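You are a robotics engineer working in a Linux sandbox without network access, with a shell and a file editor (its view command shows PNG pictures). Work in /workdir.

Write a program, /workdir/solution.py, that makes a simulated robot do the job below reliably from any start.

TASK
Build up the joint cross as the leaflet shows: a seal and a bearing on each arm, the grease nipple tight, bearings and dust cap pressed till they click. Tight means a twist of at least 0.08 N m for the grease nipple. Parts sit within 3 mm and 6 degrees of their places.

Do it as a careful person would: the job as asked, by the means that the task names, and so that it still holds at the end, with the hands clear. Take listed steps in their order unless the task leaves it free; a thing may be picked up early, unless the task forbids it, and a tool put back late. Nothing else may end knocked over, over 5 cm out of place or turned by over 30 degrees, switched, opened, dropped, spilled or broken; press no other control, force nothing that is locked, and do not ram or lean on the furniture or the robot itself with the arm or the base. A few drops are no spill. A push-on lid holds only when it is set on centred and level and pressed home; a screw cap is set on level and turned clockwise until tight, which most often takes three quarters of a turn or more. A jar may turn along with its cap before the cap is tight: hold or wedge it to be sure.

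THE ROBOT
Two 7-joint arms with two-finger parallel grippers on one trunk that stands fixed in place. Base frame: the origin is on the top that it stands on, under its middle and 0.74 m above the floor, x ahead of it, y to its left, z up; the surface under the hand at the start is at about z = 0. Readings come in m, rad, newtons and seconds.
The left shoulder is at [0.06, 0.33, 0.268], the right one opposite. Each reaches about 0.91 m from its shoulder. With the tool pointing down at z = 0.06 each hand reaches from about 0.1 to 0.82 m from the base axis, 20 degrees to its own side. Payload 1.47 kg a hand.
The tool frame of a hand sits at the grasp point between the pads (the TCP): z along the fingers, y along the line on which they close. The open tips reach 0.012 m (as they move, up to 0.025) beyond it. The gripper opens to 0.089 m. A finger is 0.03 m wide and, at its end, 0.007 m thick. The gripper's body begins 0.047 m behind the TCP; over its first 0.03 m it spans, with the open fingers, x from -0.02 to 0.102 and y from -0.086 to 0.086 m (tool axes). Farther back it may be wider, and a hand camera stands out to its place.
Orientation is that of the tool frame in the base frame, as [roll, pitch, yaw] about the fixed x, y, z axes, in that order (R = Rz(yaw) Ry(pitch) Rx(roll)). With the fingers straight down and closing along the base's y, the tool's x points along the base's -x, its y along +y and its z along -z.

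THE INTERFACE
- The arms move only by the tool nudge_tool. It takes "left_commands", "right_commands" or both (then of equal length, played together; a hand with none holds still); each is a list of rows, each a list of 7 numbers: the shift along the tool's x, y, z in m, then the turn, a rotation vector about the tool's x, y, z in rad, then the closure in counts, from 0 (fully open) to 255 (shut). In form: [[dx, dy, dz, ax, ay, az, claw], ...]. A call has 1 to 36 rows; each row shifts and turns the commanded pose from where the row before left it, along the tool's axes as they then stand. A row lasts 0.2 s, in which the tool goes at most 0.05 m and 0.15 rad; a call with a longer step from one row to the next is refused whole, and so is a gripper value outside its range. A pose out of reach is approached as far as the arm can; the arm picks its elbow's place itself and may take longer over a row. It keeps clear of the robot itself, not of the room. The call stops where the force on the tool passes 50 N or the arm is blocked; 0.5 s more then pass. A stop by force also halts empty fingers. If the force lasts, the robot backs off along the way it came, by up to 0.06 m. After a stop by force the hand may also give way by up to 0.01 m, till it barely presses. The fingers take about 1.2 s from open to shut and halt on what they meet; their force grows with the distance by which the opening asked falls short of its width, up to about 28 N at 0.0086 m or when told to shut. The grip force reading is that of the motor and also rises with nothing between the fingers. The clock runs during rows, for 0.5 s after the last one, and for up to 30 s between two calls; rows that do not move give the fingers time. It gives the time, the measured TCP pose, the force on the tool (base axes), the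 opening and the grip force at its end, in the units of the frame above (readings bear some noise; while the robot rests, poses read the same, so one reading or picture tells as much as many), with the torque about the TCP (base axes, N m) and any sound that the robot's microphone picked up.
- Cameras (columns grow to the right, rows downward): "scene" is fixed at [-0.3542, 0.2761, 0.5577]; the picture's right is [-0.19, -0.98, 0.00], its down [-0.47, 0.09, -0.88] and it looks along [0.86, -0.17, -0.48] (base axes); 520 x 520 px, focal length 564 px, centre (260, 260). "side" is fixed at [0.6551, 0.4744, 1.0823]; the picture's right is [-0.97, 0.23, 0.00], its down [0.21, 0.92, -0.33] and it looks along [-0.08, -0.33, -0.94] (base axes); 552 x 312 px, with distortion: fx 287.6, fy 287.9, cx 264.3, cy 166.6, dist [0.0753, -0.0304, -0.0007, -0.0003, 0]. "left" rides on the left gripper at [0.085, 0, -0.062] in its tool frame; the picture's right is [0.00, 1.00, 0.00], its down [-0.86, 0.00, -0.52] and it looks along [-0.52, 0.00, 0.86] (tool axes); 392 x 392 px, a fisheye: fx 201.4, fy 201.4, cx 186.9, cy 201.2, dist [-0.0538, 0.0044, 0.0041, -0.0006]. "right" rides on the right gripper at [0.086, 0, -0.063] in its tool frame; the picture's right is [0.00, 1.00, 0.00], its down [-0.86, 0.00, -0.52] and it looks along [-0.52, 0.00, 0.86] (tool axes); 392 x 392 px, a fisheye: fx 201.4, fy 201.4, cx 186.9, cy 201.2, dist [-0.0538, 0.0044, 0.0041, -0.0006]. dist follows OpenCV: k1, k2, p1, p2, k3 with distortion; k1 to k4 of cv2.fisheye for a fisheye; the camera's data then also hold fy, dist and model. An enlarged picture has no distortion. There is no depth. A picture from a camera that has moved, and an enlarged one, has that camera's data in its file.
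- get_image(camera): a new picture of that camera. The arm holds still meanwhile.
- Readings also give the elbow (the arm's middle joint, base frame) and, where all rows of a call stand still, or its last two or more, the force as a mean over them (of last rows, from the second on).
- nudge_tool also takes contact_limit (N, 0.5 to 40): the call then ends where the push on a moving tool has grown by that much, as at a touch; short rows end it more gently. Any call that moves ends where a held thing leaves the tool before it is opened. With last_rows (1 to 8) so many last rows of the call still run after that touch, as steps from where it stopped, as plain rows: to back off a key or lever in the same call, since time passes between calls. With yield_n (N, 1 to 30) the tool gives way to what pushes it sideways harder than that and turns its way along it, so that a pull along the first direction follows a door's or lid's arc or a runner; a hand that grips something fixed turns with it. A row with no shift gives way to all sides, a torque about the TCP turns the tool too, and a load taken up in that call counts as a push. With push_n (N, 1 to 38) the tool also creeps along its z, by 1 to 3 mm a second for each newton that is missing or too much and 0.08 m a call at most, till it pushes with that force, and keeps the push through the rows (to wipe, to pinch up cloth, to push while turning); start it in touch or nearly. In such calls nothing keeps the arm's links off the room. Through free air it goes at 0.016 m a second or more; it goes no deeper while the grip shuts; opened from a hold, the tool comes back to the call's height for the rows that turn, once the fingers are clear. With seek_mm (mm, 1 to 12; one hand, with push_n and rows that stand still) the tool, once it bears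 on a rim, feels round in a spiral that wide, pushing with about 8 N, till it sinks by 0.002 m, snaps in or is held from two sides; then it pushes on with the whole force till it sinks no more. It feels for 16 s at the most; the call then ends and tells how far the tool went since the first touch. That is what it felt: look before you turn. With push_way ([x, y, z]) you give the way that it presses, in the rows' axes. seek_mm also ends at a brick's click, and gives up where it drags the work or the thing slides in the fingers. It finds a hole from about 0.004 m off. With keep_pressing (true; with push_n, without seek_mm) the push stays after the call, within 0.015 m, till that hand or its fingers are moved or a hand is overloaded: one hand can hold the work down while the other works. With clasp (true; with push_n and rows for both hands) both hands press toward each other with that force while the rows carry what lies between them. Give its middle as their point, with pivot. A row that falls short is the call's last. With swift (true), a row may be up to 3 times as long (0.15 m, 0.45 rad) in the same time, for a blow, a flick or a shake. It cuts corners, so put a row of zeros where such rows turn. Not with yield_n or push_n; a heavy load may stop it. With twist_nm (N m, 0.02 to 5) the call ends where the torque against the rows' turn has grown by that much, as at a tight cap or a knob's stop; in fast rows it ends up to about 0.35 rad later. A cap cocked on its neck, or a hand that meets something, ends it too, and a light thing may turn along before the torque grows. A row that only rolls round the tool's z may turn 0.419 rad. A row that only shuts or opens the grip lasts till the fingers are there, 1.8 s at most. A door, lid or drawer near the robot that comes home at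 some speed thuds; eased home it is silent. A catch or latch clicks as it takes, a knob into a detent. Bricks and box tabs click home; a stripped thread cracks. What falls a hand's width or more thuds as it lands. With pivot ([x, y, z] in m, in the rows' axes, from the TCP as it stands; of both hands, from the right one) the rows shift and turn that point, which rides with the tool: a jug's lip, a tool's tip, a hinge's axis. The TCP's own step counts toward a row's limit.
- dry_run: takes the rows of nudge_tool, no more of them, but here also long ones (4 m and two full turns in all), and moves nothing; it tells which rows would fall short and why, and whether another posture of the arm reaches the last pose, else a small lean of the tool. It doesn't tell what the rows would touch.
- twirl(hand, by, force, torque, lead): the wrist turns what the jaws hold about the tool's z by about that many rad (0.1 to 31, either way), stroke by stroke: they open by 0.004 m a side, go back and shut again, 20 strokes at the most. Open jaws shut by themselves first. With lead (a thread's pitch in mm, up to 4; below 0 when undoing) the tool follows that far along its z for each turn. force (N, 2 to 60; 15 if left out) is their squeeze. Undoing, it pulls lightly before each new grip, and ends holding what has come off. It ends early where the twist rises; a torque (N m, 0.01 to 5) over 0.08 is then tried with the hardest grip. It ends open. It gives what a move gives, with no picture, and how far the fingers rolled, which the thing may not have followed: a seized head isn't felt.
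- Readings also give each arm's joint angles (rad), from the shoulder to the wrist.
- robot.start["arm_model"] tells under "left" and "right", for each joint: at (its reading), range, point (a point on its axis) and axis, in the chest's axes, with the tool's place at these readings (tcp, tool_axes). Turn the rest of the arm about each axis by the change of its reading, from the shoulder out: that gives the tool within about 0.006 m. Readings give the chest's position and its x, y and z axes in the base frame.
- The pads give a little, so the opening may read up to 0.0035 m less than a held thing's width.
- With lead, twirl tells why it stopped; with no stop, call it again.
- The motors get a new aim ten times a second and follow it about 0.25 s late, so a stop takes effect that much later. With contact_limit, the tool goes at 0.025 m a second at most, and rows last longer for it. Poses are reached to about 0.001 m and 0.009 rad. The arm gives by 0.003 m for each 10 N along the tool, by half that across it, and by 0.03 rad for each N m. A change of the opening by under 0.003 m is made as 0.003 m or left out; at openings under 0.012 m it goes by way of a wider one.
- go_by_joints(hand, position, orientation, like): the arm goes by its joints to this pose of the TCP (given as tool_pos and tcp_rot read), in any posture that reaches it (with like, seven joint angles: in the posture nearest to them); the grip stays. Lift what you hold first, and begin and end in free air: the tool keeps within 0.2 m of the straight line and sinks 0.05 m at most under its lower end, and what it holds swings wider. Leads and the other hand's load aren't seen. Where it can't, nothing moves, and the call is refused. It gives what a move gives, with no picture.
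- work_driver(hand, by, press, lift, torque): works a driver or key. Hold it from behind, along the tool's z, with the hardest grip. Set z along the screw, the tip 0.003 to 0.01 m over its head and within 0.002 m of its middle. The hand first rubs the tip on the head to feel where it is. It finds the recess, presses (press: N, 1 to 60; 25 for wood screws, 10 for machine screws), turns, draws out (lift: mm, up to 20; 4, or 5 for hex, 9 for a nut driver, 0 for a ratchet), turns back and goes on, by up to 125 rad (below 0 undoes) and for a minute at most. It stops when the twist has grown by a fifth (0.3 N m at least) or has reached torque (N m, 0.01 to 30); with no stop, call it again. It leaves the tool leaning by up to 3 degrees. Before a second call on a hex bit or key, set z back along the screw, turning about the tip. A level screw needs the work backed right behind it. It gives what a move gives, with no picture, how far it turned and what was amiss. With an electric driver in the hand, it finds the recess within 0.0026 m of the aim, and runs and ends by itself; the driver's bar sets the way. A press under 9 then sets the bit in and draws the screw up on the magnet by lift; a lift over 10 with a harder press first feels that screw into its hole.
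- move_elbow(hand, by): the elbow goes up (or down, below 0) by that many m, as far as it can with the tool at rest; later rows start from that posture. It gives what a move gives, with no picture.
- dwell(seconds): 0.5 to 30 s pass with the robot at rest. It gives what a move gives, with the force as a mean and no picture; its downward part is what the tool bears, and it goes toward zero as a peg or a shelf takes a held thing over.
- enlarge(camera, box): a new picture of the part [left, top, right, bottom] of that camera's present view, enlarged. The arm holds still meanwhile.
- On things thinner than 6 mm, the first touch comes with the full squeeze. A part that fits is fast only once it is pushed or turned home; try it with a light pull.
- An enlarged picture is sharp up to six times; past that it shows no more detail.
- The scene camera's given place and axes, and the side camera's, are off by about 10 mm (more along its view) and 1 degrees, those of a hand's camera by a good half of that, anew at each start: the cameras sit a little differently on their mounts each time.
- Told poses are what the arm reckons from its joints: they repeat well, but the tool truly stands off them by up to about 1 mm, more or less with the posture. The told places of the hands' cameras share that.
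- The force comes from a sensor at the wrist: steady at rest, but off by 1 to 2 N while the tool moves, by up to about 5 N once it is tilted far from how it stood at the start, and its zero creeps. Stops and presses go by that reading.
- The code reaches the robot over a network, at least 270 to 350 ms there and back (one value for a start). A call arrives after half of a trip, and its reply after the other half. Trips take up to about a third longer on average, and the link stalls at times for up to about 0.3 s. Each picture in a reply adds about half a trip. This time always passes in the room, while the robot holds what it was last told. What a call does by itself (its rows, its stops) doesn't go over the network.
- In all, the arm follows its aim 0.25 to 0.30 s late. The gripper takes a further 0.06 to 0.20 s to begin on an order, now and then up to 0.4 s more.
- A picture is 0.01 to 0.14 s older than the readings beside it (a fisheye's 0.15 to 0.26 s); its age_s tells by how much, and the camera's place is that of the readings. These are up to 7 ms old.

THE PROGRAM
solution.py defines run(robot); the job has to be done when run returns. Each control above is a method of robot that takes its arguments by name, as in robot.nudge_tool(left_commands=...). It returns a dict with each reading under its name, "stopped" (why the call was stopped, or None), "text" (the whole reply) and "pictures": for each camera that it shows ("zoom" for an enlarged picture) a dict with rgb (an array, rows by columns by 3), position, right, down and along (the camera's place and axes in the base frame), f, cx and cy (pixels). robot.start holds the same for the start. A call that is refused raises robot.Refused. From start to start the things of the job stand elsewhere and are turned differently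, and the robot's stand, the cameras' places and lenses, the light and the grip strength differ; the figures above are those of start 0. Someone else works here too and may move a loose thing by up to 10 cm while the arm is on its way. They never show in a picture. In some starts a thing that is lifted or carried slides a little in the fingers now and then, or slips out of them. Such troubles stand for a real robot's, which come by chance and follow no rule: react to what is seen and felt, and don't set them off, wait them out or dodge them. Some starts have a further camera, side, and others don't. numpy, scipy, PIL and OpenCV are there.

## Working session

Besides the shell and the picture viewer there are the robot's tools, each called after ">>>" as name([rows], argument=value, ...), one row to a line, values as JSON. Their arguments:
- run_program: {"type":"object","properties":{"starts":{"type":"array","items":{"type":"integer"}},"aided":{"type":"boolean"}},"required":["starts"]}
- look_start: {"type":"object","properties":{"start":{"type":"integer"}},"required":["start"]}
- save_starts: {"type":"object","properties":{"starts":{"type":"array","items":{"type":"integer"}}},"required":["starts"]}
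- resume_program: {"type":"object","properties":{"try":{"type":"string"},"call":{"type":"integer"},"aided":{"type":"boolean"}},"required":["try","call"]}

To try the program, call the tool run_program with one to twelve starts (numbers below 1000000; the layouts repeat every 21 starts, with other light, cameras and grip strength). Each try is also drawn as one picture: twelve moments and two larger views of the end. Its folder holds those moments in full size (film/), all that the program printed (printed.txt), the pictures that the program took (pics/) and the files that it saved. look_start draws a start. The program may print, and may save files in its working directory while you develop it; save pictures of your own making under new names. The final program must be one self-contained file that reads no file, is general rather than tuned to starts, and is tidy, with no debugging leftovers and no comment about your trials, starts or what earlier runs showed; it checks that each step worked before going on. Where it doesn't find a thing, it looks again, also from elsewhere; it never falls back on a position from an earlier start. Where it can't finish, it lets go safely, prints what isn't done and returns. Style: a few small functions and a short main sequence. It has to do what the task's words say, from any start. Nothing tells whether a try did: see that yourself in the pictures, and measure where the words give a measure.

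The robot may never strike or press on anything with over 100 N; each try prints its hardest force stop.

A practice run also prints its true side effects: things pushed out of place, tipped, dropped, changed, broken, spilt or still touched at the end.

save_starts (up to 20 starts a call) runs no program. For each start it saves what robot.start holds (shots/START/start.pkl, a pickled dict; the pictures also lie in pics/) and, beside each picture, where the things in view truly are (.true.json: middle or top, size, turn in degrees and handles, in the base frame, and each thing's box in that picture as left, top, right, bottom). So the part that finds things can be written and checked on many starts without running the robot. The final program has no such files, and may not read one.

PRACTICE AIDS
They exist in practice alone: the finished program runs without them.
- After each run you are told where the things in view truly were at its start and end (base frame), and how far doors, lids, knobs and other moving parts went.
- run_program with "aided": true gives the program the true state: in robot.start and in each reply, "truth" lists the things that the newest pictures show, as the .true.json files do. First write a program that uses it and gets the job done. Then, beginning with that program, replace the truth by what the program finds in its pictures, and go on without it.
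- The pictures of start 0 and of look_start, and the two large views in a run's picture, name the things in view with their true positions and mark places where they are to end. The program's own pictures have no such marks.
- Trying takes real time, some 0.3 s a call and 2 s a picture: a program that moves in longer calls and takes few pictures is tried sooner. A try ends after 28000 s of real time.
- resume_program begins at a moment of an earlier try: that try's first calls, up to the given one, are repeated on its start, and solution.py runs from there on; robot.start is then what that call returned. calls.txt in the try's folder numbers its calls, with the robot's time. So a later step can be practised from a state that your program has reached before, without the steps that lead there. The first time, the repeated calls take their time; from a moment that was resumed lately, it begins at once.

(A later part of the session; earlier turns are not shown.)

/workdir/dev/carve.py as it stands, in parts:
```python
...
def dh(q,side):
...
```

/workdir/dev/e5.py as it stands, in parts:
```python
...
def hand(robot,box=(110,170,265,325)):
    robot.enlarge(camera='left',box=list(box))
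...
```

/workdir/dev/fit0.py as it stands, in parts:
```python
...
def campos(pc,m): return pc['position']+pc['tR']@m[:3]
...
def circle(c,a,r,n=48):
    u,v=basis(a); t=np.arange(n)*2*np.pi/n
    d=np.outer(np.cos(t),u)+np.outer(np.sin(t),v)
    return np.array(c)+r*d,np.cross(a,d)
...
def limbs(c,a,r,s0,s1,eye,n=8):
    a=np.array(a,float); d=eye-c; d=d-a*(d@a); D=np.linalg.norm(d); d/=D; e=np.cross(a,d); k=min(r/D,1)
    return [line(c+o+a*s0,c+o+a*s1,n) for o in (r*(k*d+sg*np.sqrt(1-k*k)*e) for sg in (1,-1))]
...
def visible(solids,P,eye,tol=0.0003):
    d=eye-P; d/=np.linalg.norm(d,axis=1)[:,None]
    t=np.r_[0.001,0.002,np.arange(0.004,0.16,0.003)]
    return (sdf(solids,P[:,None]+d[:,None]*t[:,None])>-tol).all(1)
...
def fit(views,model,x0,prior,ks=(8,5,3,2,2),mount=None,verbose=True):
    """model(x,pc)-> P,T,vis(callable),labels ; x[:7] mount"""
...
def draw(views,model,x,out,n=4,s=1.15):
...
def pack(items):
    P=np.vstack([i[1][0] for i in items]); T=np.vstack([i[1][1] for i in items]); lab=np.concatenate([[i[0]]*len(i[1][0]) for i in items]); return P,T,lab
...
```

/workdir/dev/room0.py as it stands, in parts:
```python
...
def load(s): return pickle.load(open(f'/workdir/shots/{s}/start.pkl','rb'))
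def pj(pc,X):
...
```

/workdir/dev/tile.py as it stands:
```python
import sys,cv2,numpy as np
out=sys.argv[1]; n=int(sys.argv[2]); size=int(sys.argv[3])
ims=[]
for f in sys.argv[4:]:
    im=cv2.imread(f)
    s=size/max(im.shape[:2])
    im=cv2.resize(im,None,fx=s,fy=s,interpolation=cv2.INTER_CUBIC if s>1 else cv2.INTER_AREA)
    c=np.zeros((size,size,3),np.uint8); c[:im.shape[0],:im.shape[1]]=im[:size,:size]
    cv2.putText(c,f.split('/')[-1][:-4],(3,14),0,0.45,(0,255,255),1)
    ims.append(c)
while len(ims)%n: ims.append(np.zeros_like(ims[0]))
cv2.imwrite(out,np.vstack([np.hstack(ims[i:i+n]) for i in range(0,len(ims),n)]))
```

View /workdir/dev/t.png

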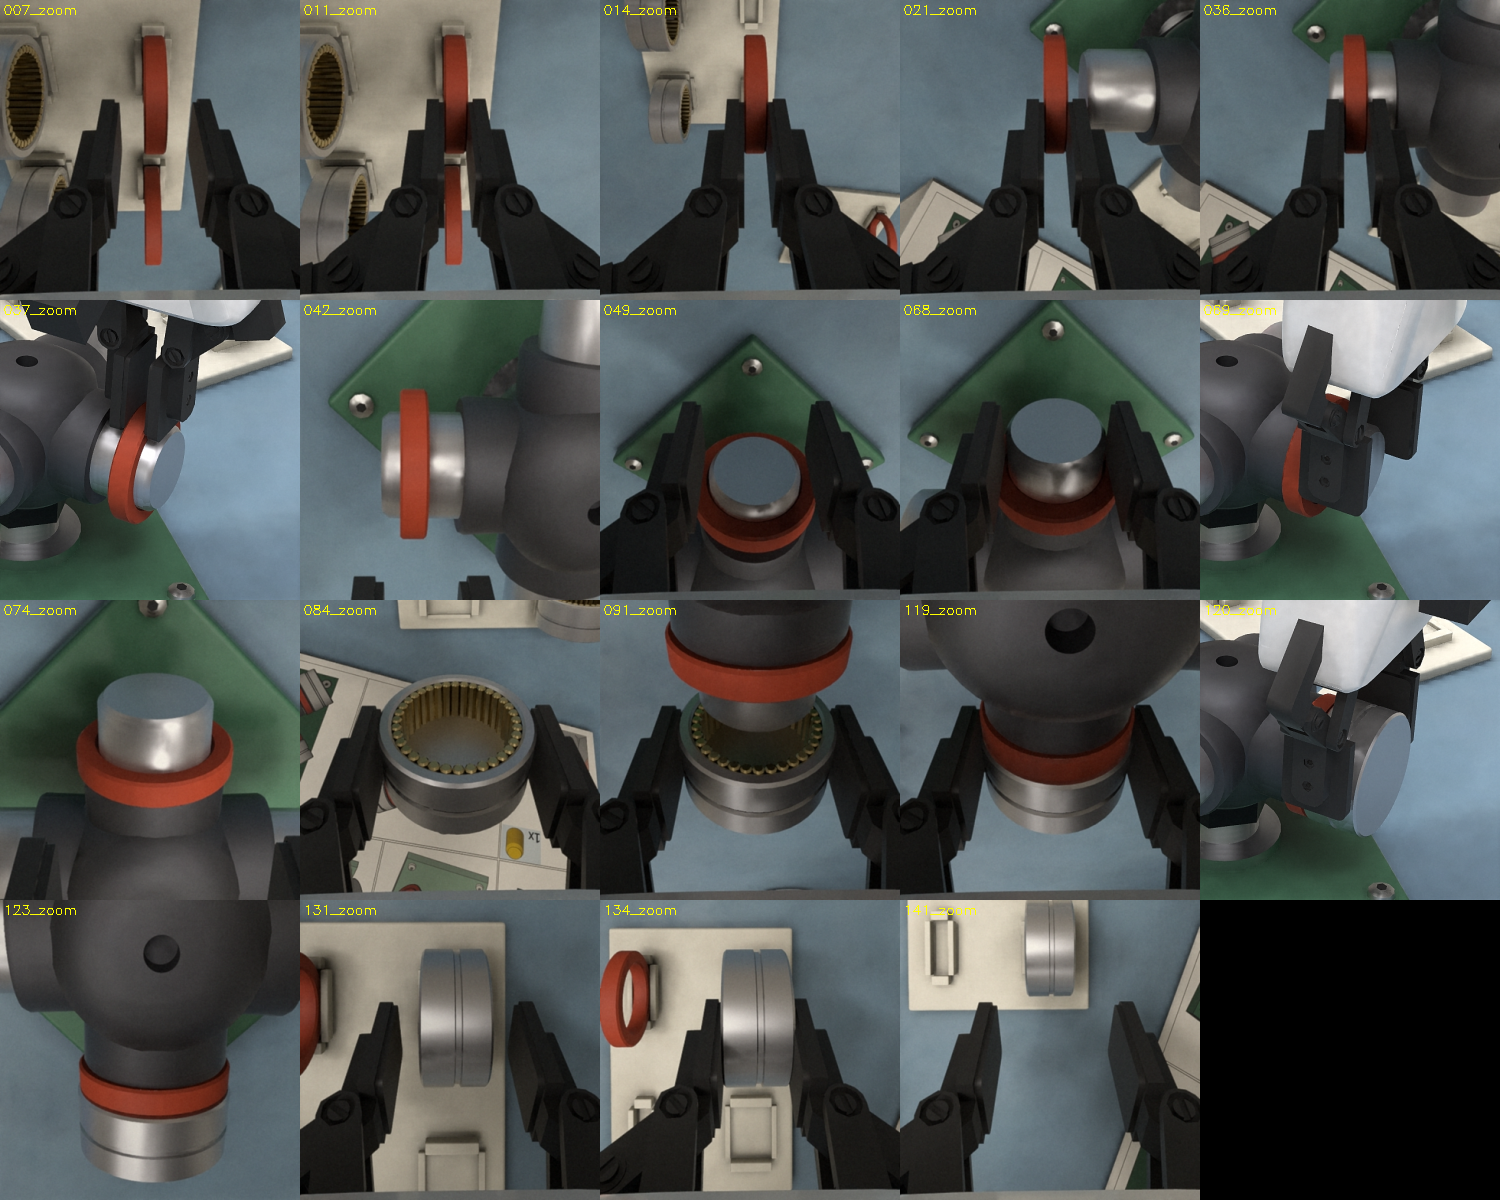

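```bash
cd /workdir; grep -v '^$' runs/008_start0/printed.txt | grep -E '^\[(131.8|133.2|134.6|165.3)' ; cat runs/008_start0/calls.txt | sed -n 95,104p | cut -c1-400; python - <<'EOF'
import json,glob
for f in ['125_left','085_left','073_left']:
    print(open(f'runs/008_start0/pics/{f}.json').read()[:600])
EOF
```

```text
[131.8] move [1.4, 1.8, -1.7] | p [ 0.3222 -0.002   0.0943] F [-2.6, 2.4, -2.6] w 0.0603 gf 28.3 stopped in row 2 (left hand): the force on the tool changed by as much as was asked; the commanded pose now lies on the row's line, as far along as the tool got {'heard': 'snap', 'stopped in row 2 (left hand)': "the force on the tool changed by as much as was asked; the commanded pose now lies on the row's line, as far along as the tool got"} 
[133.2]   s 0.06625590539717952 | p [ 0.3221 -0.0018  0.0946] F [2.5, 0.3, -3.4] w 0.0603 gf 28.0   
[134.6] move [3.0, 3.0, -1.9] | p [ 0.3221 -0.0017  0.0945] F [-3.2, -4.1, 1.1] w 0.0603 gf 28.2   
[165.3] move [-9.8, -2.6, 18.6] | p [ 0.5112 -0.1382  0.1156] F [0.3, 0.0, 0.5] w 0.0476 gf 0.1  {'left hand out of reach, approached as far as the arm can': "row 2 (row 2: the arm would meet the robot's body; short by 0.02 m and 0.0 rad)"} 
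95 133.2 s nudge_tool
96 134.6 s nudge_tool
97 136.2 s nudge_tool
98 136.5 s enlarge
99 137.0 s enlarge
100 139.5 s nudge_tool
101 141.7 s nudge_tool
102 142.0 s enlarge
103 142.5 s get_image
104 144.3 s nudge_tool
{"position": [0.3844, 0.0628, 0.2556], "right": [0.7144, -0.6998, -0.0004], "down": [-0.6006, -0.6135, 0.5128], "along": [-0.3591, -0.3661, -0.8585], "f": 201.4, "cx": 186.9, "cy": 201.2, "fy": 201.4, "dist": [-0.0538, 0.0044, 0.0041, -0.0006], "model": "fisheye", "age_s": 0.22}
{"position": [0.5279, -0.0415, 0.2496], "right": [0.9533, 0.3019, 0.0053], "down": [0.2565, -0.8188, 0.5136], "along": [0.1594, -0.4882, -0.858], "f": 201.4, "cx": 186.9, "cy": 201.2, "fy": 201.4, "dist": [-0.0538, 0.0044, 0.0041, -0.0006], "model": "fisheye", "age_s": 0.21}
{"position": [0.255, -0.069, 0.2594], "right": [-0.7106, 0.7036, 0.0042], "down": [0.6026, 0.6056, 0.5197], "along": [0.3631, 0.3719, -0.8543], "f": 201.4, "cx": 186.9, "cy": 201.2, "fy": 201.4, "dist": [-0.0538, 0.0044, 0.0041, -0.0006], "model": "fisheye", "age_s": 0.211}
```

```bash
cd /workdir; cat > dev/geo4.py <<'EOF'
import sys,json; sys.path.insert(0,'/workdir/dev')
from fit0 import *
pc0=pickle.load(open('runs/004_start0/log.pkl','rb'))[1]; Rc=np.array([pc0['right'],pc0['down'],pc0['along']]).T
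Rm=pc0['tR'].T@Rc; pm=pc0['tR'].T@(pc0['position']-pc0['tp'])
def ld(f,tp):
    p={k:(np.array(v) if isinstance(v,list) else v) for k,v in json.load(open(f+'.json')).items()}
    p['rgb']=cv2.imread(f+'.png')[:,:,::-1].copy()
    p['tR']=np.array([p['right'],p['down'],p['along']]).T@Rm.T; p['tp']=np.array(tp); print('offset',p['position']-p['tR']@pm-p['tp'], Rot.from_matrix(p['tR']).as_euler('xyz',degrees=True))
    p['position']=p['tp']+p['tR']@pm
    return p
m=[0.0081,-0.006,-0.012,0.0058,0.0141,0.,0]
C=np.array([0.3689,0.0451,0.078]); t=np.radians(-135); a=np.array([np.cos(t),np.sin(t),0])
def model(x,pc):
    c=C+x[7:10]; ss,sb=x[10:12]; eye=campos(pc,x); b=c+a*sb+[0,0,x[12]]
    it=[('seal',circle(c+a*(ss+s),a,.0285)) for s in (.005,-.005)]+[('sl',l) for l in limbs(c,a,.0285,ss-.005,ss+.005,eye,4)]
    it+=[('b',circle(b+a*s,a,.0296)) for s in (.013,-.013,.0025)]+[('bl',l) for l in limbs(b,a,.0296,-.013,.013,eye,8)]+[('hole',circle(c+[0,0,.034],np.array([0,0,1.]),.005,16))]
    P,T,lab=pack(it); sol=[('c',c,a,.0285,ss-.005,ss+.005),('c',b,a,.0296,-.013,.013),('c',c,a,.0265,0,.046)]
    return P,T,lambda:visible(sol,P,eye),lab
V=[ld('runs/008_start0/pics/091_zoom',[0.2983,-0.0254,0.0918]),ld('runs/008_start0/pics/119_zoom',[0.3221,-0.0017,0.0944]),ld('runs/008_start0/pics/123_zoom',[0.3249,0.0014,0.1934])]
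ims=[]
for v,sb in zip(V,(.1,.069,.07)):
    x,_=fit([v],model,m+[0,0,0,.051,sb,0],[0]*7+[.001,.001,.0005,.003,.003,.002],ks=(8,5,3,2)); print(x[7:])
    draw([v],model,x,'/tmp/a.png',1,1.3); ims.append(cv2.imread('/tmp/a.png'))
cv2.imwrite('dev/t.png',np.hstack(ims))
EOF
python dev/geo4.py
```

```text
offset [-0.0009  0.0017  0.0001] [-179.6797    0.0523   44.5471]
offset [-0.0011  0.0019 -0.    ] [179.8335   0.0055  44.9576]
offset [-0.001   0.0013 -0.0003] [-179.9779   -0.2996   45.4659]
median |res| 0.556 {'b': (41, 0.57), 'seal': (28, 0.47), 'sl': (8, 0.55)}
[-0.0001  0.0001  0.      0.0505  0.1029 -0.0016]
median |res| 0.482 {'b': (56, 0.91), 'bl': (14, 0.11), 'hole': (12, 0.87), 'seal': (12, 0.15), 'sl': (8, 0.05)}
[-0.0002 -0.0002  0.001   0.0516  0.0675 -0.0001]
median |res| 0.336 {'b': (69, 0.46), 'bl': (16, 0.35), 'hole': (16, 0.55), 'seal': (28, 0.17), 'sl': (8, 0.15)}
[-0.      0.0007  0.0024  0.0514  0.068   0.0005]
```

View /workdir/dev/t.png

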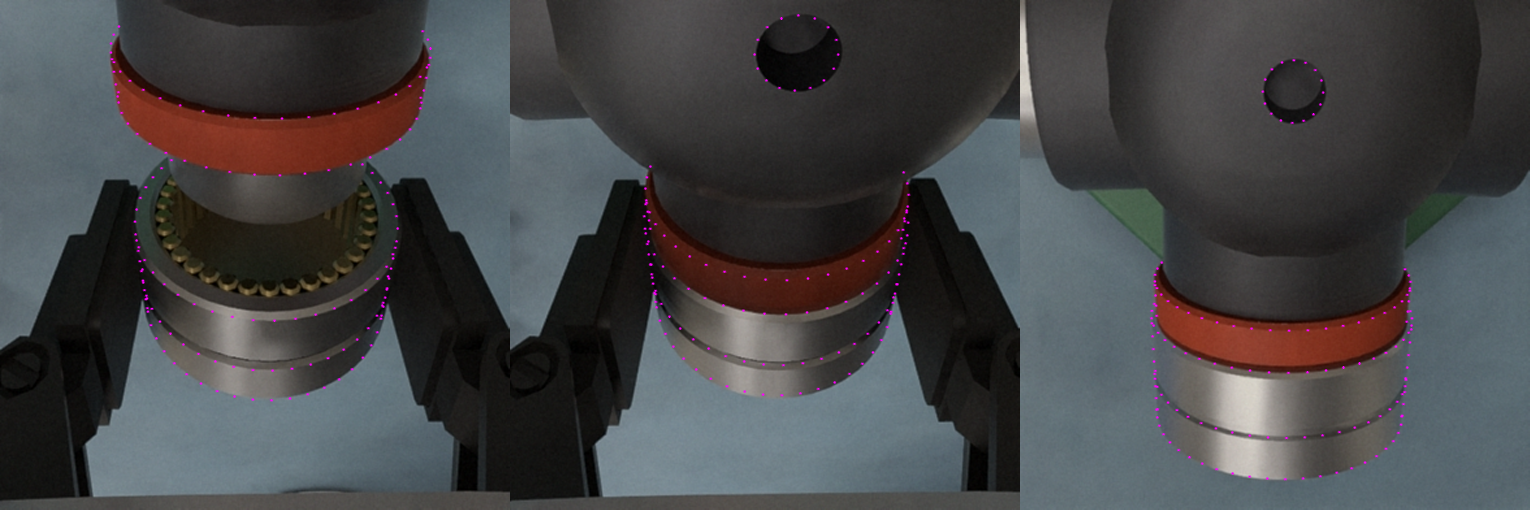

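```bash
cd /workdir
python - <<'EOF'
import sys; sys.path.insert(0,'dev')
from carve import *
for s in range(0,20,2):
    st=load(s); o=[]
    for side in ('left','right'):
        F=dh(st[side+'_joint angles'],side)[6]; R=Rot.from_euler('xyz',st[side+'_tcp_rot']).as_matrix()
        o+=[((F[:3,3]+F[:3,2]*.15-st[side+'_tool_pos'])*1000).round(1),Rot.from_matrix(F[:3,:3].T@R).as_rotvec().round(3)]
    print(s,*o)
for f in ('004','006'):
  for pc in pickle.load(open(f'runs/{f}_start0/log.pkl','rb'))[::3]:
    F=dh(pc['q'],'left')[6]; print(((F[:3,3]+F[:3,2]*.15-pc['tp'])*1000).round(1),Rot.from_matrix(F[:3,:3].T@pc['tR']).as_rotvec().round(3))
EOF
```

```text
0 [ 0.2  0.3 -0.1] [-0.001 -0.002  0.003] [0.1 0.3 0.3] [0.001 0.001 0.   ]
2 [ 0.4  0.5 -0.1] [-0.001 -0.001  0.002] [ 0.1  0.1 -0.6] [ 0.001 -0.002 -0.001]
4 [-0.1 -0.7  0.4] [-0.001  0.001 -0.002] [ 0.1 -0.1 -0.1] [-0.001 -0.001 -0.001]
6 [0.2 0.4 0.4] [ 0.     0.002 -0.   ] [-0.  -0.1  0.2] [ 0.     0.    -0.001]
8 [ 0.5  0.2 -0.7] [-0. -0. -0.] [-0.  -0.4 -0.3] [-0.    -0.002 -0.002]
10 [0.4 0.1 0. ] [-0.     0.001  0.001] [-0.1  0.2  0.1] [0.001 0.    0.   ]
12 [-0.1 -0.4  0.5] [-0.002  0.    -0.001] [-0.3 -0.3 -0.6] [-0.002 -0.     0.001]
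14 [ 0.4  0.5 -0.7] [ 0.001 -0.001  0.   ] [-0.1  0.2 -0.3] [0.    0.    0.001]
16 [-0.9 -0.6 -0.2] [-0.001 -0.001 -0.002] [ 0.1  0.2 -0.3] [-0.  0. -0.]
18 [-0.1  0.2 -0.2] [-0.001  0.    -0.001] [-0.2  0.  -0.1] [ 0.    -0.    -0.001]
[ 0.5 -0.1  0.5] [-0.002  0.001  0.002]Traceback (most recent call last):
  File "<stdin>", line 11, in <module>
KeyError: 'tp'
```

```bash
cd /workdir; python dev/tile.py dev/t.png 4 390 shots/{3,4,14,1}/pics/*scene.png shots/{3,4,14,1}/pics/*side.png shots/{3,4,14,1}/pics/*left.png shots/{3,4,14,1}/pics/*right.png
```

```text
(no output)
```

View /workdir/dev/t.png

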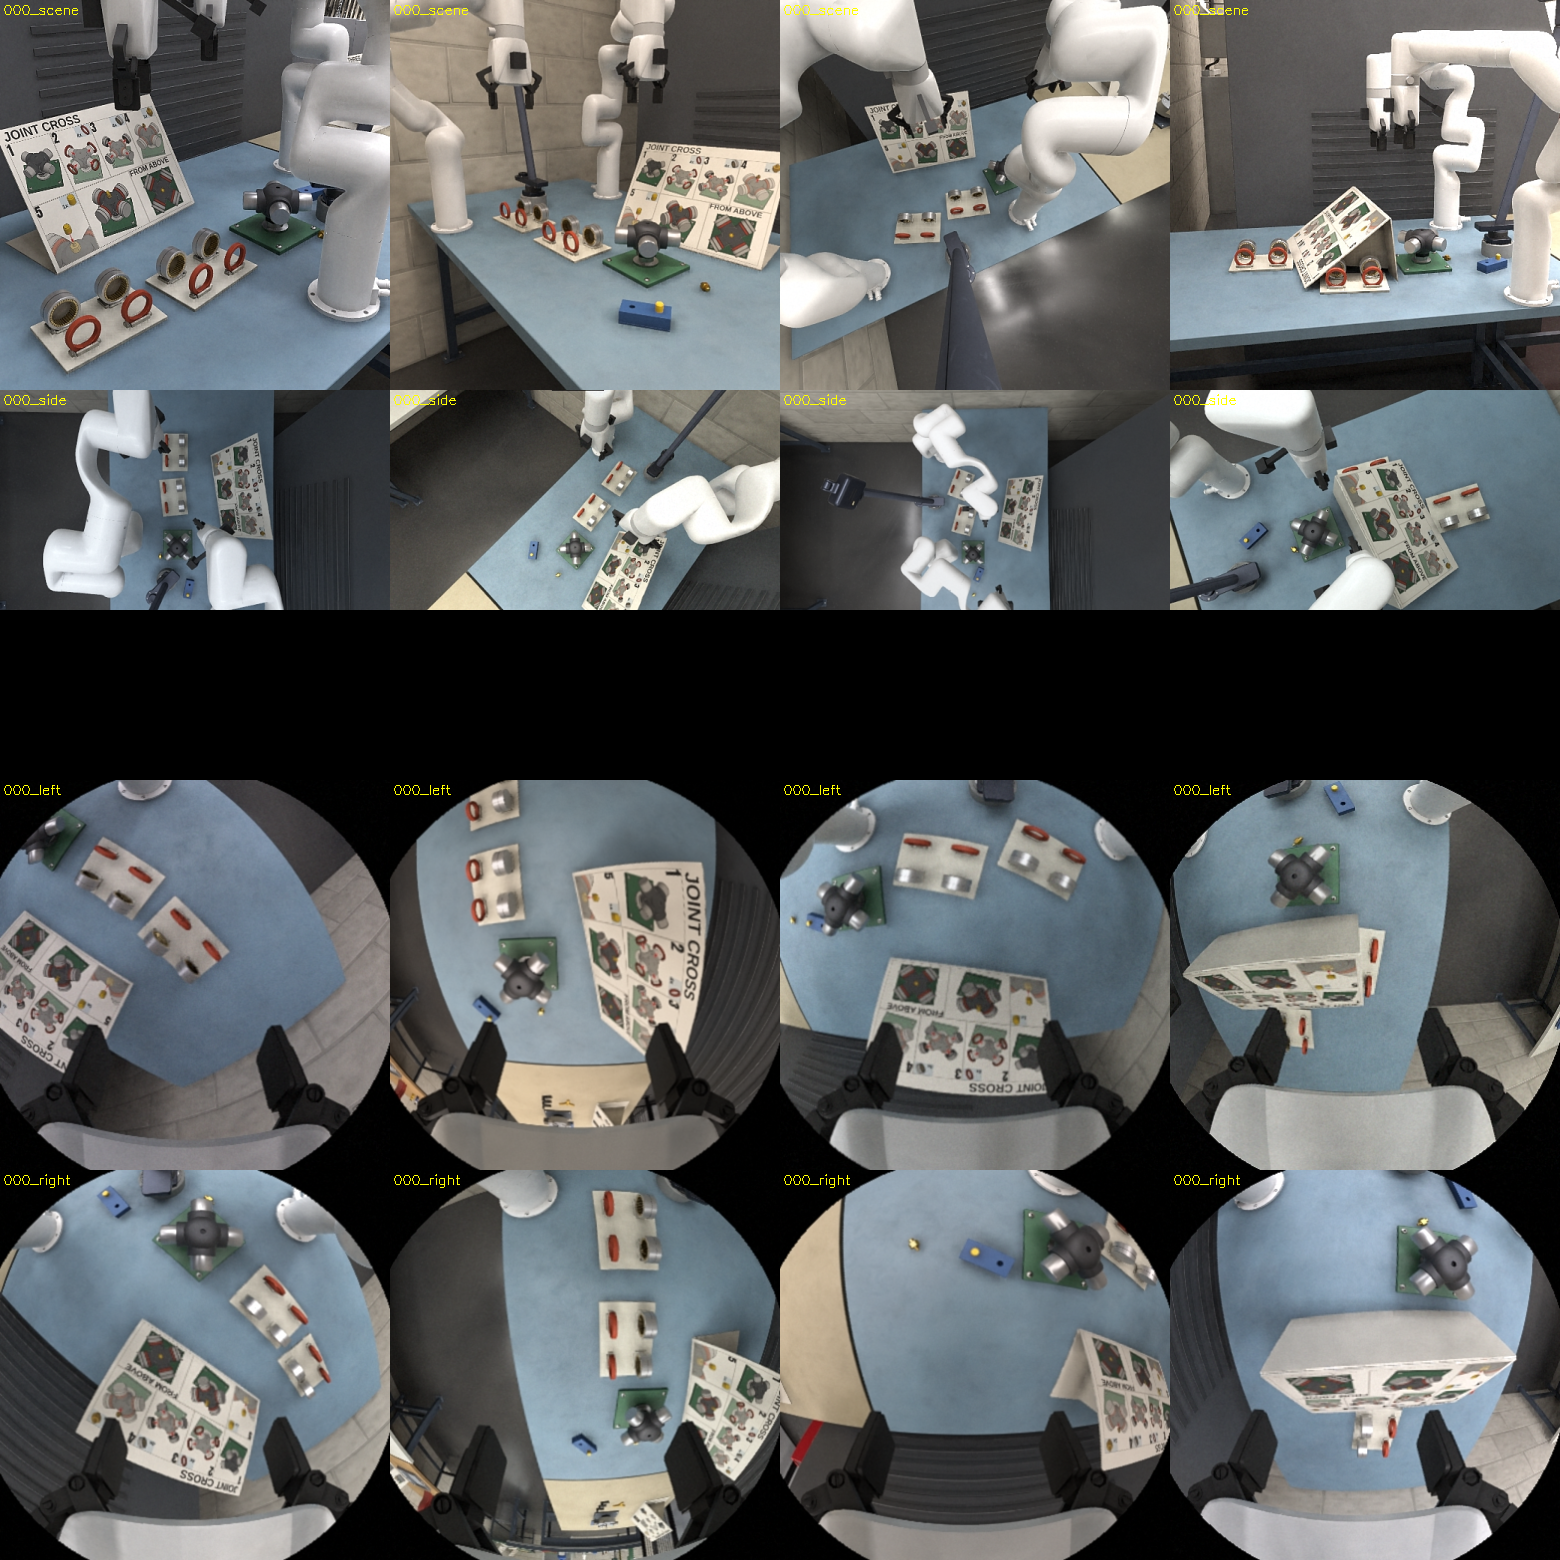

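```bash
mkdir -p /workdir/src; cd /workdir; cat > src/a_geometry.py <<'EOF'
"""Builds up a joint cross: four seals, four bearings, the grease nipple and its dust cap.

Poses are 4 x 4 matrices in the base frame. A round part's own z is its axis, pointing the way
that it goes on. Things are found coarsely by their colours and then measured by their edges.
"""
from itertools import product

import cv2
import numpy as np
from numpy.linalg import inv, norm
from scipy.optimize import least_squares
from scipy.sparse.csgraph import dijkstra
from scipy.spatial.distance import cdist
from scipy.spatial.transform import Rotation

X, Y, Z = np.eye(3)


class Trouble(Exception):
    """A step didn't work and may be tried again."""


# ---------------------------------------------------------------- geometry

def unit(v):
    return v / np.maximum(norm(v, axis=-1, keepdims=True), 1e-12)


def heading(angle):
    return np.array([np.cos(angle), np.sin(angle), 0.0])


def pose(place=(0, 0, 0), turn=(0, 0, 0)):
    T = np.eye(4)
    T[:3, :3], T[:3, 3] = Rotation.from_rotvec(turn).as_matrix(), place
    return T


def frame(place, z, x):
    """The pose with this z axis whose x axis is as near to x as it can be."""
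    T, y = pose(place), unit(np.cross(z, x))
    T[:3, :3] = np.c_[np.cross(y, unit(z)), y, unit(z)]
    return T


def shifted(T, by):
    return pose(by) @ T


def turn_of(T):
    return Rotation.from_matrix(T[:3, :3]).as_rotvec()


def carry(T, points):
    return points @ np.swapaxes(T[..., :3, :3], -1, -2) + T[..., None, :3, 3]


def chain(*nodes, gap):
    """Points along a polyline, at most `gap` apart. Further columns are interpolated too."""
    nodes = np.array(nodes, float)
    legs = [np.linspace(a, b, int(norm((b - a)[:3]) / gap) + 1, endpoint=False) for a, b in zip(nodes, nodes[1:])]
    return np.vstack(legs + [nodes[-1]])


def solid(T, *half):
    """A box (three half sizes), a cylinder along z (radius, half length) or a ball (radius)."""
    return T, half


def placed(T, solids):
    return [(T @ S, half) for S, half in solids]


def distance(solids, points, horizon=0.12):
    """Signed distance from each point to the nearest solid, capped at the horizon."""
    flat = points.reshape(-1, 3)
    out = np.full(len(flat), horizon)
    square = (flat ** 2).sum(1)
    for T, half in solids:
        middle = T[:3, 3]
        near = np.nonzero(square - 2 * flat @ middle + middle @ middle < (norm(half) + horizon) ** 2)[0]
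        if len(near):
            d = np.abs((flat[near] - middle) @ T[:3, :3]).T
            if len(half) < 3:
                d = np.array([np.hypot(d[0], d[1]), d[2]] if len(half) == 2 else [norm(d, axis=0)])
            d = d - np.array(half)[:, None]
            out[near] = np.minimum(out[near], norm(np.maximum(d, 0), axis=0) + np.minimum(d.max(0), 0))
    return out.reshape(points.shape[:-1])
EOF
cat > dev/lib.py <<'EOF'
import glob,pickle,json,sys,time
for _f in sorted(glob.glob('/workdir/src/[a-x]_*.py')): exec(compile(open(_f).read(),_f,'exec'))
np.set_printoptions(precision=4,suppress=True,linewidth=170)
def load(s): return pickle.load(open(f'/workdir/shots/{s}/start.pkl','rb'))
def things(s):
    d={}
    for f in sorted(glob.glob(f'/workdir/shots/{s}/pics/*.true.json')):
        for t in json.load(open(f))['things']: d[(t['name'],tuple(t['centre']))]=t
    return list(d.values())
def sheet(ims,n,size=None,out='/workdir/dev/t.png'):
    if size: ims=[cv2.resize(i,None,fx=size/max(i.shape[:2]),fy=size/max(i.shape[:2]),interpolation=cv2.INTER_AREA) for i in ims]
    h=max(i.shape[0] for i in ims); w=max(i.shape[1] for i in ims)
    ims=[np.pad(i,((0,h-i.shape[0]),(0,w-i.shape[1]),(0,0))) for i in ims]
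    while len(ims)%n: ims.append(ims[0]*0)
    cv2.imwrite(out,np.vstack([np.hstack(ims[i:i+n]) for i in range(0,len(ims),n)]))
EOF
cat > dev/mast.py <<'EOF'
import sys; sys.path.insert(0,'/workdir/dev')
from room0 import pj
from lib import *
lean=-0.36
M=[solid(pose([0,0,.025]),.05,.025),solid(pose([0,0,.08]),.06,.027,.015),solid(pose([-.02,0,.09],[0,lean,0])@pose([0,0,.45]),.018,.018,.45)]
ims=[]
for s,c in ((1,'scene'),(4,'scene'),(14,'scene'),(0,'scene'),(14,'side'),(4,'side'),(1,'left'),(3,'right')):
    pc=load(s)['pictures'][c]; im=cv2.resize(pc['rgb'][:,:,::-1],None,fx=3,fy=3,interpolation=cv2.INTER_CUBIC); im=(255*(im/255.)**.6).astype('u1')
    for T,h in M:
        if len(h)==3: P=np.vstack([chain(a,b,gap=.01) for a in product(*[(-x,x) for x in h]) for b in product(*[(-x,x) for x in h]) if (np.array(a)<b).sum()==1 and (np.array(a)>b).sum()==0])
        else: P=np.array([h[0]*heading(t)+z*Z for t in np.arange(0,6.3,.2) for z in (-h[1],h[1])])
        for u in (pj(pc,carry(T,P))+.5)*3: cv2.circle(im,(int(u[0]),int(u[1])),1,(0,0,255),-1)
    u=(pj(pc,np.array([[-.03,0,.15 if c in('scene','side') else 0.03]]))[0]*3).astype(int); k=300 if c in('scene','side') else 130
    im=np.pad(im,((k,k),(k,k),(0,0)))[u[1]:u[1]+2*k,u[0]:u[0]+2*k]
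    ims.append(cv2.resize(im,(390,390),interpolation=cv2.INTER_AREA))
sheet(ims,4)
EOF
python dev/mast.py
```

```text
(no output)
```

View /workdir/dev/t.png

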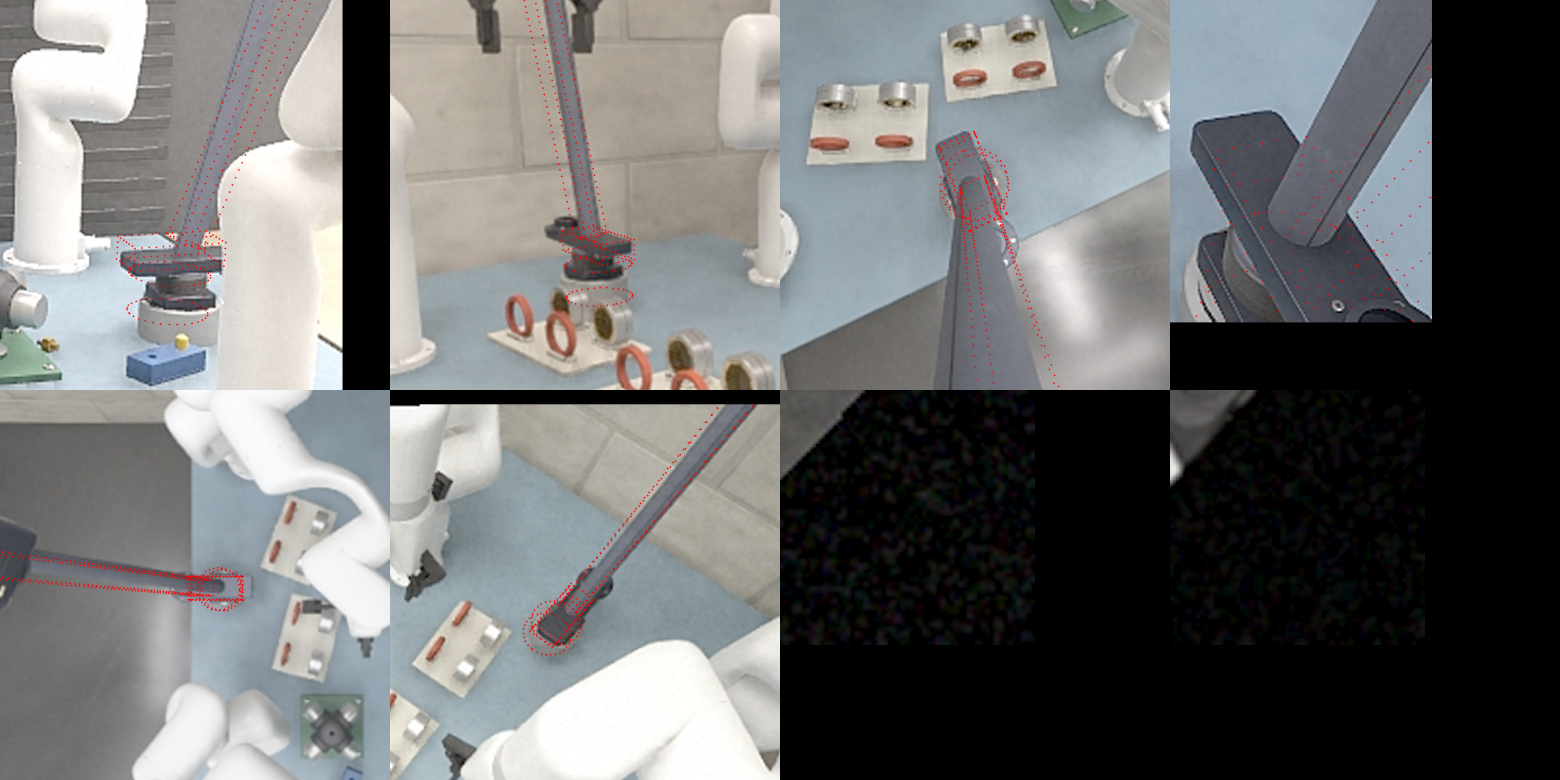

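```bash
cd /workdir; cat > src/b_kinematics.py <<'EOF'


# ---------------------------------------------------------------- the arms' kinematics and bulk

# The right arm, in modified DH terms (a, alpha, d). The left one is its mirror image.
LINKS = [pose([a, 0, 0], [np.radians(alpha), 0, 0]) @ pose([0, 0, d]) for a, alpha, d in (
    (0, 0, .268), (0, -90, 0), (0, 90, .293), (.0525, 90, 0), (.0775, 90, .3425), (0, 90, 0), (.076, -90, .097))]
SENSE = np.array([1, 1, 1, -1, 1, 1, 1])
LOWEST = np.array([-3.0, -1.95, -3.0, 0.42, -3.0, -1.55, -2.97])
HIGHEST = np.array([3.0, 2.0, 3.0, 3.05, 3.0, 3.0, 2.97])
SHOULDER = np.array([.06, -.33, .268])
MIRROR = {'right': np.eye(4), 'left': np.diag([1., -1, 1, 1])}
LINK_BALLS = [chain(*nodes, gap=.05) for nodes in (
    [(0, 0, -.21, .055), (0, 0, 0, .055), (0, .068, 0, .055)],
    [(0, 0, .07, .057), (0, -.11, .068, .057), (0, -.11, 0, .057), (0, -.19, 0, .057)],
    [(0, 0, -.1, .052), (.052, .02, 0, .052), (.05, -.07, 0, .052)],
    [(0, 0, .066, .054), (.08, -.074, .065, .054), (.078, -.08, 0, .054), (.0775, -.18, 0, .054)],
    [(0, 0, -.17, .048), (0, .042, -.12, .04), (0, .068, -.065, .037), (0, .058, 0, .043)],
    [(0, 0, -.05, .046), (0, 0, .01, .049), (.076, -.005, 0, .047), (.076, .08, 0, .046)])]
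MAST = [solid(pose([0, 0, .04]), .048, .04), solid(pose([-.03, 0, .09]), .092, .025, .012),
        solid(pose([-.015, 0, .1], -.32 * Y) @ pose(.45 * Z), .024, .45), solid(pose([-.3, 0, .93]), .07, .1, .06)]
OPEN = .0887


def tip_reach(width):
    """How far the finger tips stand beyond the TCP at this opening."""
    return np.sqrt(.055 ** 2 - (width / 2 - .009) ** 2) - .0299


def hand_balls(width):
    """The gripper and its camera as balls (x, y, z, radius) in the tool frame."""
    tip, half = tip_reach(width), width / 2
    finger = [(x, half + r, tip - back, r) for back, r, n in ((.0035, .0035, 5), (.01, .0035, 5), (.019, .006, 3), (.03, .007, 3))
              for x in np.linspace(r - .015, .015 - r, n)]
    finger += [(0, half + .014, tip - .043, .018), (0, half + .026, tip - .062, .019), (0, .047 + half / 2, -.07, .019),
               (0, .02, -.07, .029)]
    body = [(0, 0, -.1, .043), (0, 0, -.13, .046), (.086, 0, -.064, .028), (.07, 0, -.1, .024), (.05, 0, -.125, .022),
            (-.045, 0, -.11, .018)]
    return np.vstack([finger, np.multiply(finger, [1, -1, 1, 1]), body])


def link_poses(q):
    """Poses of the right arm's seven links and of its tool, for rows of joint angles."""
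    angles = np.atleast_2d(q) * SENSE + np.pi * (SENSE < 0)
    T, spin, out = pose(SHOULDER * [1, 1, 0]), np.tile(np.eye(4), (len(angles), 1, 1)), []
    for link, c, s in zip(LINKS, np.cos(angles.T), np.sin(angles.T)):
        spin[:, 0, 0], spin[:, 0, 1], spin[:, 1, 0], spin[:, 1, 1] = c, -s, s, c
        T = T @ link @ spin
        out.append(T)
    return out + [T @ pose(.15 * Z)]


def tool_poses(side, q):
    return MIRROR[side] @ link_poses(q)[-1] @ MIRROR[side]


def arm_balls(side, q, hand):
    """Middles (one set for each row of angles) and radii of the balls that cover an arm."""
    T, M = link_poses(q), MIRROR[side]
    middles = [carry(M @ link, balls[:, :3]) for link, balls in zip(T, LINK_BALLS)] + [carry(M @ T[-1] @ M, hand[:, :3])]
    return np.concatenate(middles, 1), np.concatenate([balls[:, 3] for balls in LINK_BALLS + [hand]])


def clearance(side, q, hand, solids):
    """For each row of angles, the least gap between the arm and the bench, the solids or itself."""
    middles, radii = arm_balls(side, q, hand)
    gaps = np.minimum(distance(solids, middles[:, 5:]), middles[:, 5:, 2]) - radii[5:]
    link = np.repeat(np.arange(7), [len(balls) for balls in LINK_BALLS + [hand]])
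    bulky = (radii > .015)
    i, j = np.nonzero(bulky & (link >= 5) & (link - link[:, None] >= 3))
    own = norm(middles[:, i] - middles[:, j], axis=2) - radii[i] - radii[j]
    return np.minimum(gaps.min(1), own.min(1))


def reach(side, goals, q, rounds=18):
    """Joint angles near q for each goal, with the elbow's joint kept, and whether they reach it."""
    goals, q, free = MIRROR[side] @ goals @ MIRROR[side], np.array(q, float), [0, 1, 3, 4, 5]
    for step in range(rounds + 1):
        T = link_poses(q)
        place, way = T[-1][:, :3, 3], T[-1][:, :3, 2]
        miss = np.c_[goals[:, :3, 3] - place, .25 * (goals[:, :3, 2] - way)]
        if step == rounds:
            break
        axes = np.stack([T[j][:, :3, 2] * SENSE[j] for j in free], 1)
        levers = place[:, None] - np.stack([T[j][:, :3, 3] for j in free], 1)
        J = np.concatenate([np.cross(axes, levers), .25 * np.cross(axes, way[:, None])], 2)
        move = np.linalg.solve(J @ J.transpose(0, 2, 1) + 1e-4 * np.eye(5), J @ miss[..., None])[..., 0]
        q[:, free] += move / np.maximum(1, 2 * np.abs(move).max(1, keepdims=True))
        q[:, :6] = np.clip(q[:, :6], LOWEST[:6], HIGHEST[:6])
    across = np.einsum('ni,nij->jn', goals[:, :3, 0], T[-1][:, :3, :2])
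    q[:, 6] = (q[:, 6] + np.arctan2(across[1], across[0]) + np.pi) % (2 * np.pi) - np.pi
    return q, (norm(miss, axis=1) < 5e-4) & (np.abs(q[:, 6]) < HIGHEST[6])


def postures(side, goals):
    """Many postures for each goal: the goals' indices and the joint angles."""
    shapes = np.array(list(product([0, -.35, .35, -.75, .75], [(0, 1.3), (1.5, 1.3), (-1.5, 1.3), (0, -.5)])), object)
    index = np.repeat(np.arange(len(goals)), len(shapes))
    wrist = carry(MIRROR[side], goals[index, :3, 3] - .2 * goals[index, :3, 2]) - SHOULDER
    far = np.hypot(wrist[:, 0], wrist[:, 1])
    elbow, (roll, bend) = np.tile(shapes[:, 0], len(goals)).astype(float), np.tile(np.stack(shapes[:, 1]), (len(goals), 1)).T
    seeds = np.c_[np.arctan2(wrist[:, 1], wrist[:, 0]) - elbow, 2 * far - .7, elbow, 3.2 - 3 * far, roll, bend, 0 * far]
    q, ok = reach(side, goals[index], np.clip(seeds, LOWEST, HIGHEST))
    index, q = index[ok], q[ok]
    single = np.unique(np.c_[index, np.round(q * 4)], axis=0, return_index=True)[1]
    return index[single], q[single]


def route(side, start, goal, hand, solids, margin=.025):
    """Joint angles to pass through from start to goal (a lazy road map), or None."""
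    weight = np.array([1, 1, .8, .8, .4, .4, .2])
    ends = np.array([start, goal])
    tight = clearance(side, ends, hand, solids) - .002

    def free(q):
        wanted = np.minimum(margin, (tight + .05 * cdist(q * weight, ends * weight)).min(1))
        return clearance(side, q, hand, solids) >= wanted

    random, nodes, judged = np.random.default_rng(0), ends, {}
    for spread in (0, .25, .45, .8):
        if spread:
            along = random.uniform(-.2, 1.2, (300, 1)).clip(0, 1)
            new = start + along * (goal - start) + random.normal(size=(300, 7)) * spread * random.uniform(.2, 1.3, (300, 1))
            new = np.clip(new, LOWEST, HIGHEST)
            nodes = np.vstack([nodes, new[free(new)][:120]])
        cost = cdist(nodes * weight, nodes * weight) + .05
        for _ in range(150):
            for (i, j), ok in judged.items():
                cost[i, j] = cost[j, i] = cost[i, j] if ok else np.inf
            before = dijkstra(cost, indices=1, return_predecessors=True)[1]
            if before[0] < 0:
                break
            path = [0]
            while path[-1] != 1:
                path.append(before[path[-1]])
            for i, j in set(zip(path, path[1:])) - set(judged):
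                judged[i, j] = free(np.linspace(nodes[i], nodes[j], int(cost[i, j] / .025) + 2)).all()
            if all(judged[leg] for leg in zip(path, path[1:])):
                return nodes[path]
    return None
EOF
cat > dev/k1.py <<'EOF'
import sys; sys.path.insert(0,'/workdir/dev')
from lib import *
st=load(0)
for side in ('left','right'):
    q=np.array(st[side+'_joint angles']); T=tool_poses(side,q)[0]
    print(T[:3,3],st[side+'_tool_pos'],turn_of(inv(T)@pose(turn=Rotation.from_euler('xyz',st[side+'_tcp_rot']).as_rotvec())), clearance(side,q,hand_balls(OPEN),MAST))
m,r=arm_balls('right',np.array([0.576,-0.45,-0.026,2.046,-0.017,1.555,-2.597]),hand_balls(OPEN)); print(len(r),(m[0,:,1]-r).min())
# completeness of postures()
rng=np.random.default_rng(1); Q=rng.uniform([-2,-.8,0,.6,-2,0,-2.9],[2,1.5,0,2.9,2,2.4,2.9],(3000,7)); Q=Q[clearance('left',Q,hand_balls(OPEN),[])>0]
T=tool_poses('left',Q); k=(T[:,2,2]<-.15)&(T[:,2,3]<.35)&(T[:,0,3]>0); T=T[k][:200]; t=time.time(); i,q=postures('left',T); print(len(T),len(set(i)),len(i),time.time()-t)
t=time.time(); c=clearance('left',q,hand_balls(OPEN),MAST); print(time.time()-t, np.percentile(c,[5,25,50,75,95]))
for d in (.6,.7,.72,.74,.78,.82,.86,.9):
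    print(d,[len(postures('right',frame(SHOULDER*[1,1,0]+[d,0,.06],-Z*np.cos(a)+X*np.sin(a),Y)[None])[0]) for a in np.radians([0,10,20,30,45,60])])
EOF
python dev/k1.py
```

```text
[0.3598 0.1535 0.3312] [0.3596, 0.1532, 0.3313] [-0.0005 -0.0016  0.0028] [0.063]
[ 0.3646 -0.1434  0.3795] [0.3645, -0.1437, 0.3792] [0.0006 0.0015 0.0005] [0.063]
91 -0.4875698422303641
200 200 1338 0.11926627159118652
0.04474329948425293 [0.0025 0.0574 0.063  0.063  0.063 ]
0.6 [5, 7, 7, 7, 9, 7]
0.7 [5, 5, 5, 7, 8, 9]
0.72 [5, 5, 5, 5, 8, 9]
0.74 [0, 5, 5, 5, 11, 9]
0.78 [0, 0, 5, 5, 7, 9]
0.82 [0, 0, 0, 5, 5, 9]
0.86 [0, 0, 0, 0, 5, 7]
0.9 [0, 0, 0, 0, 0, 0]
```

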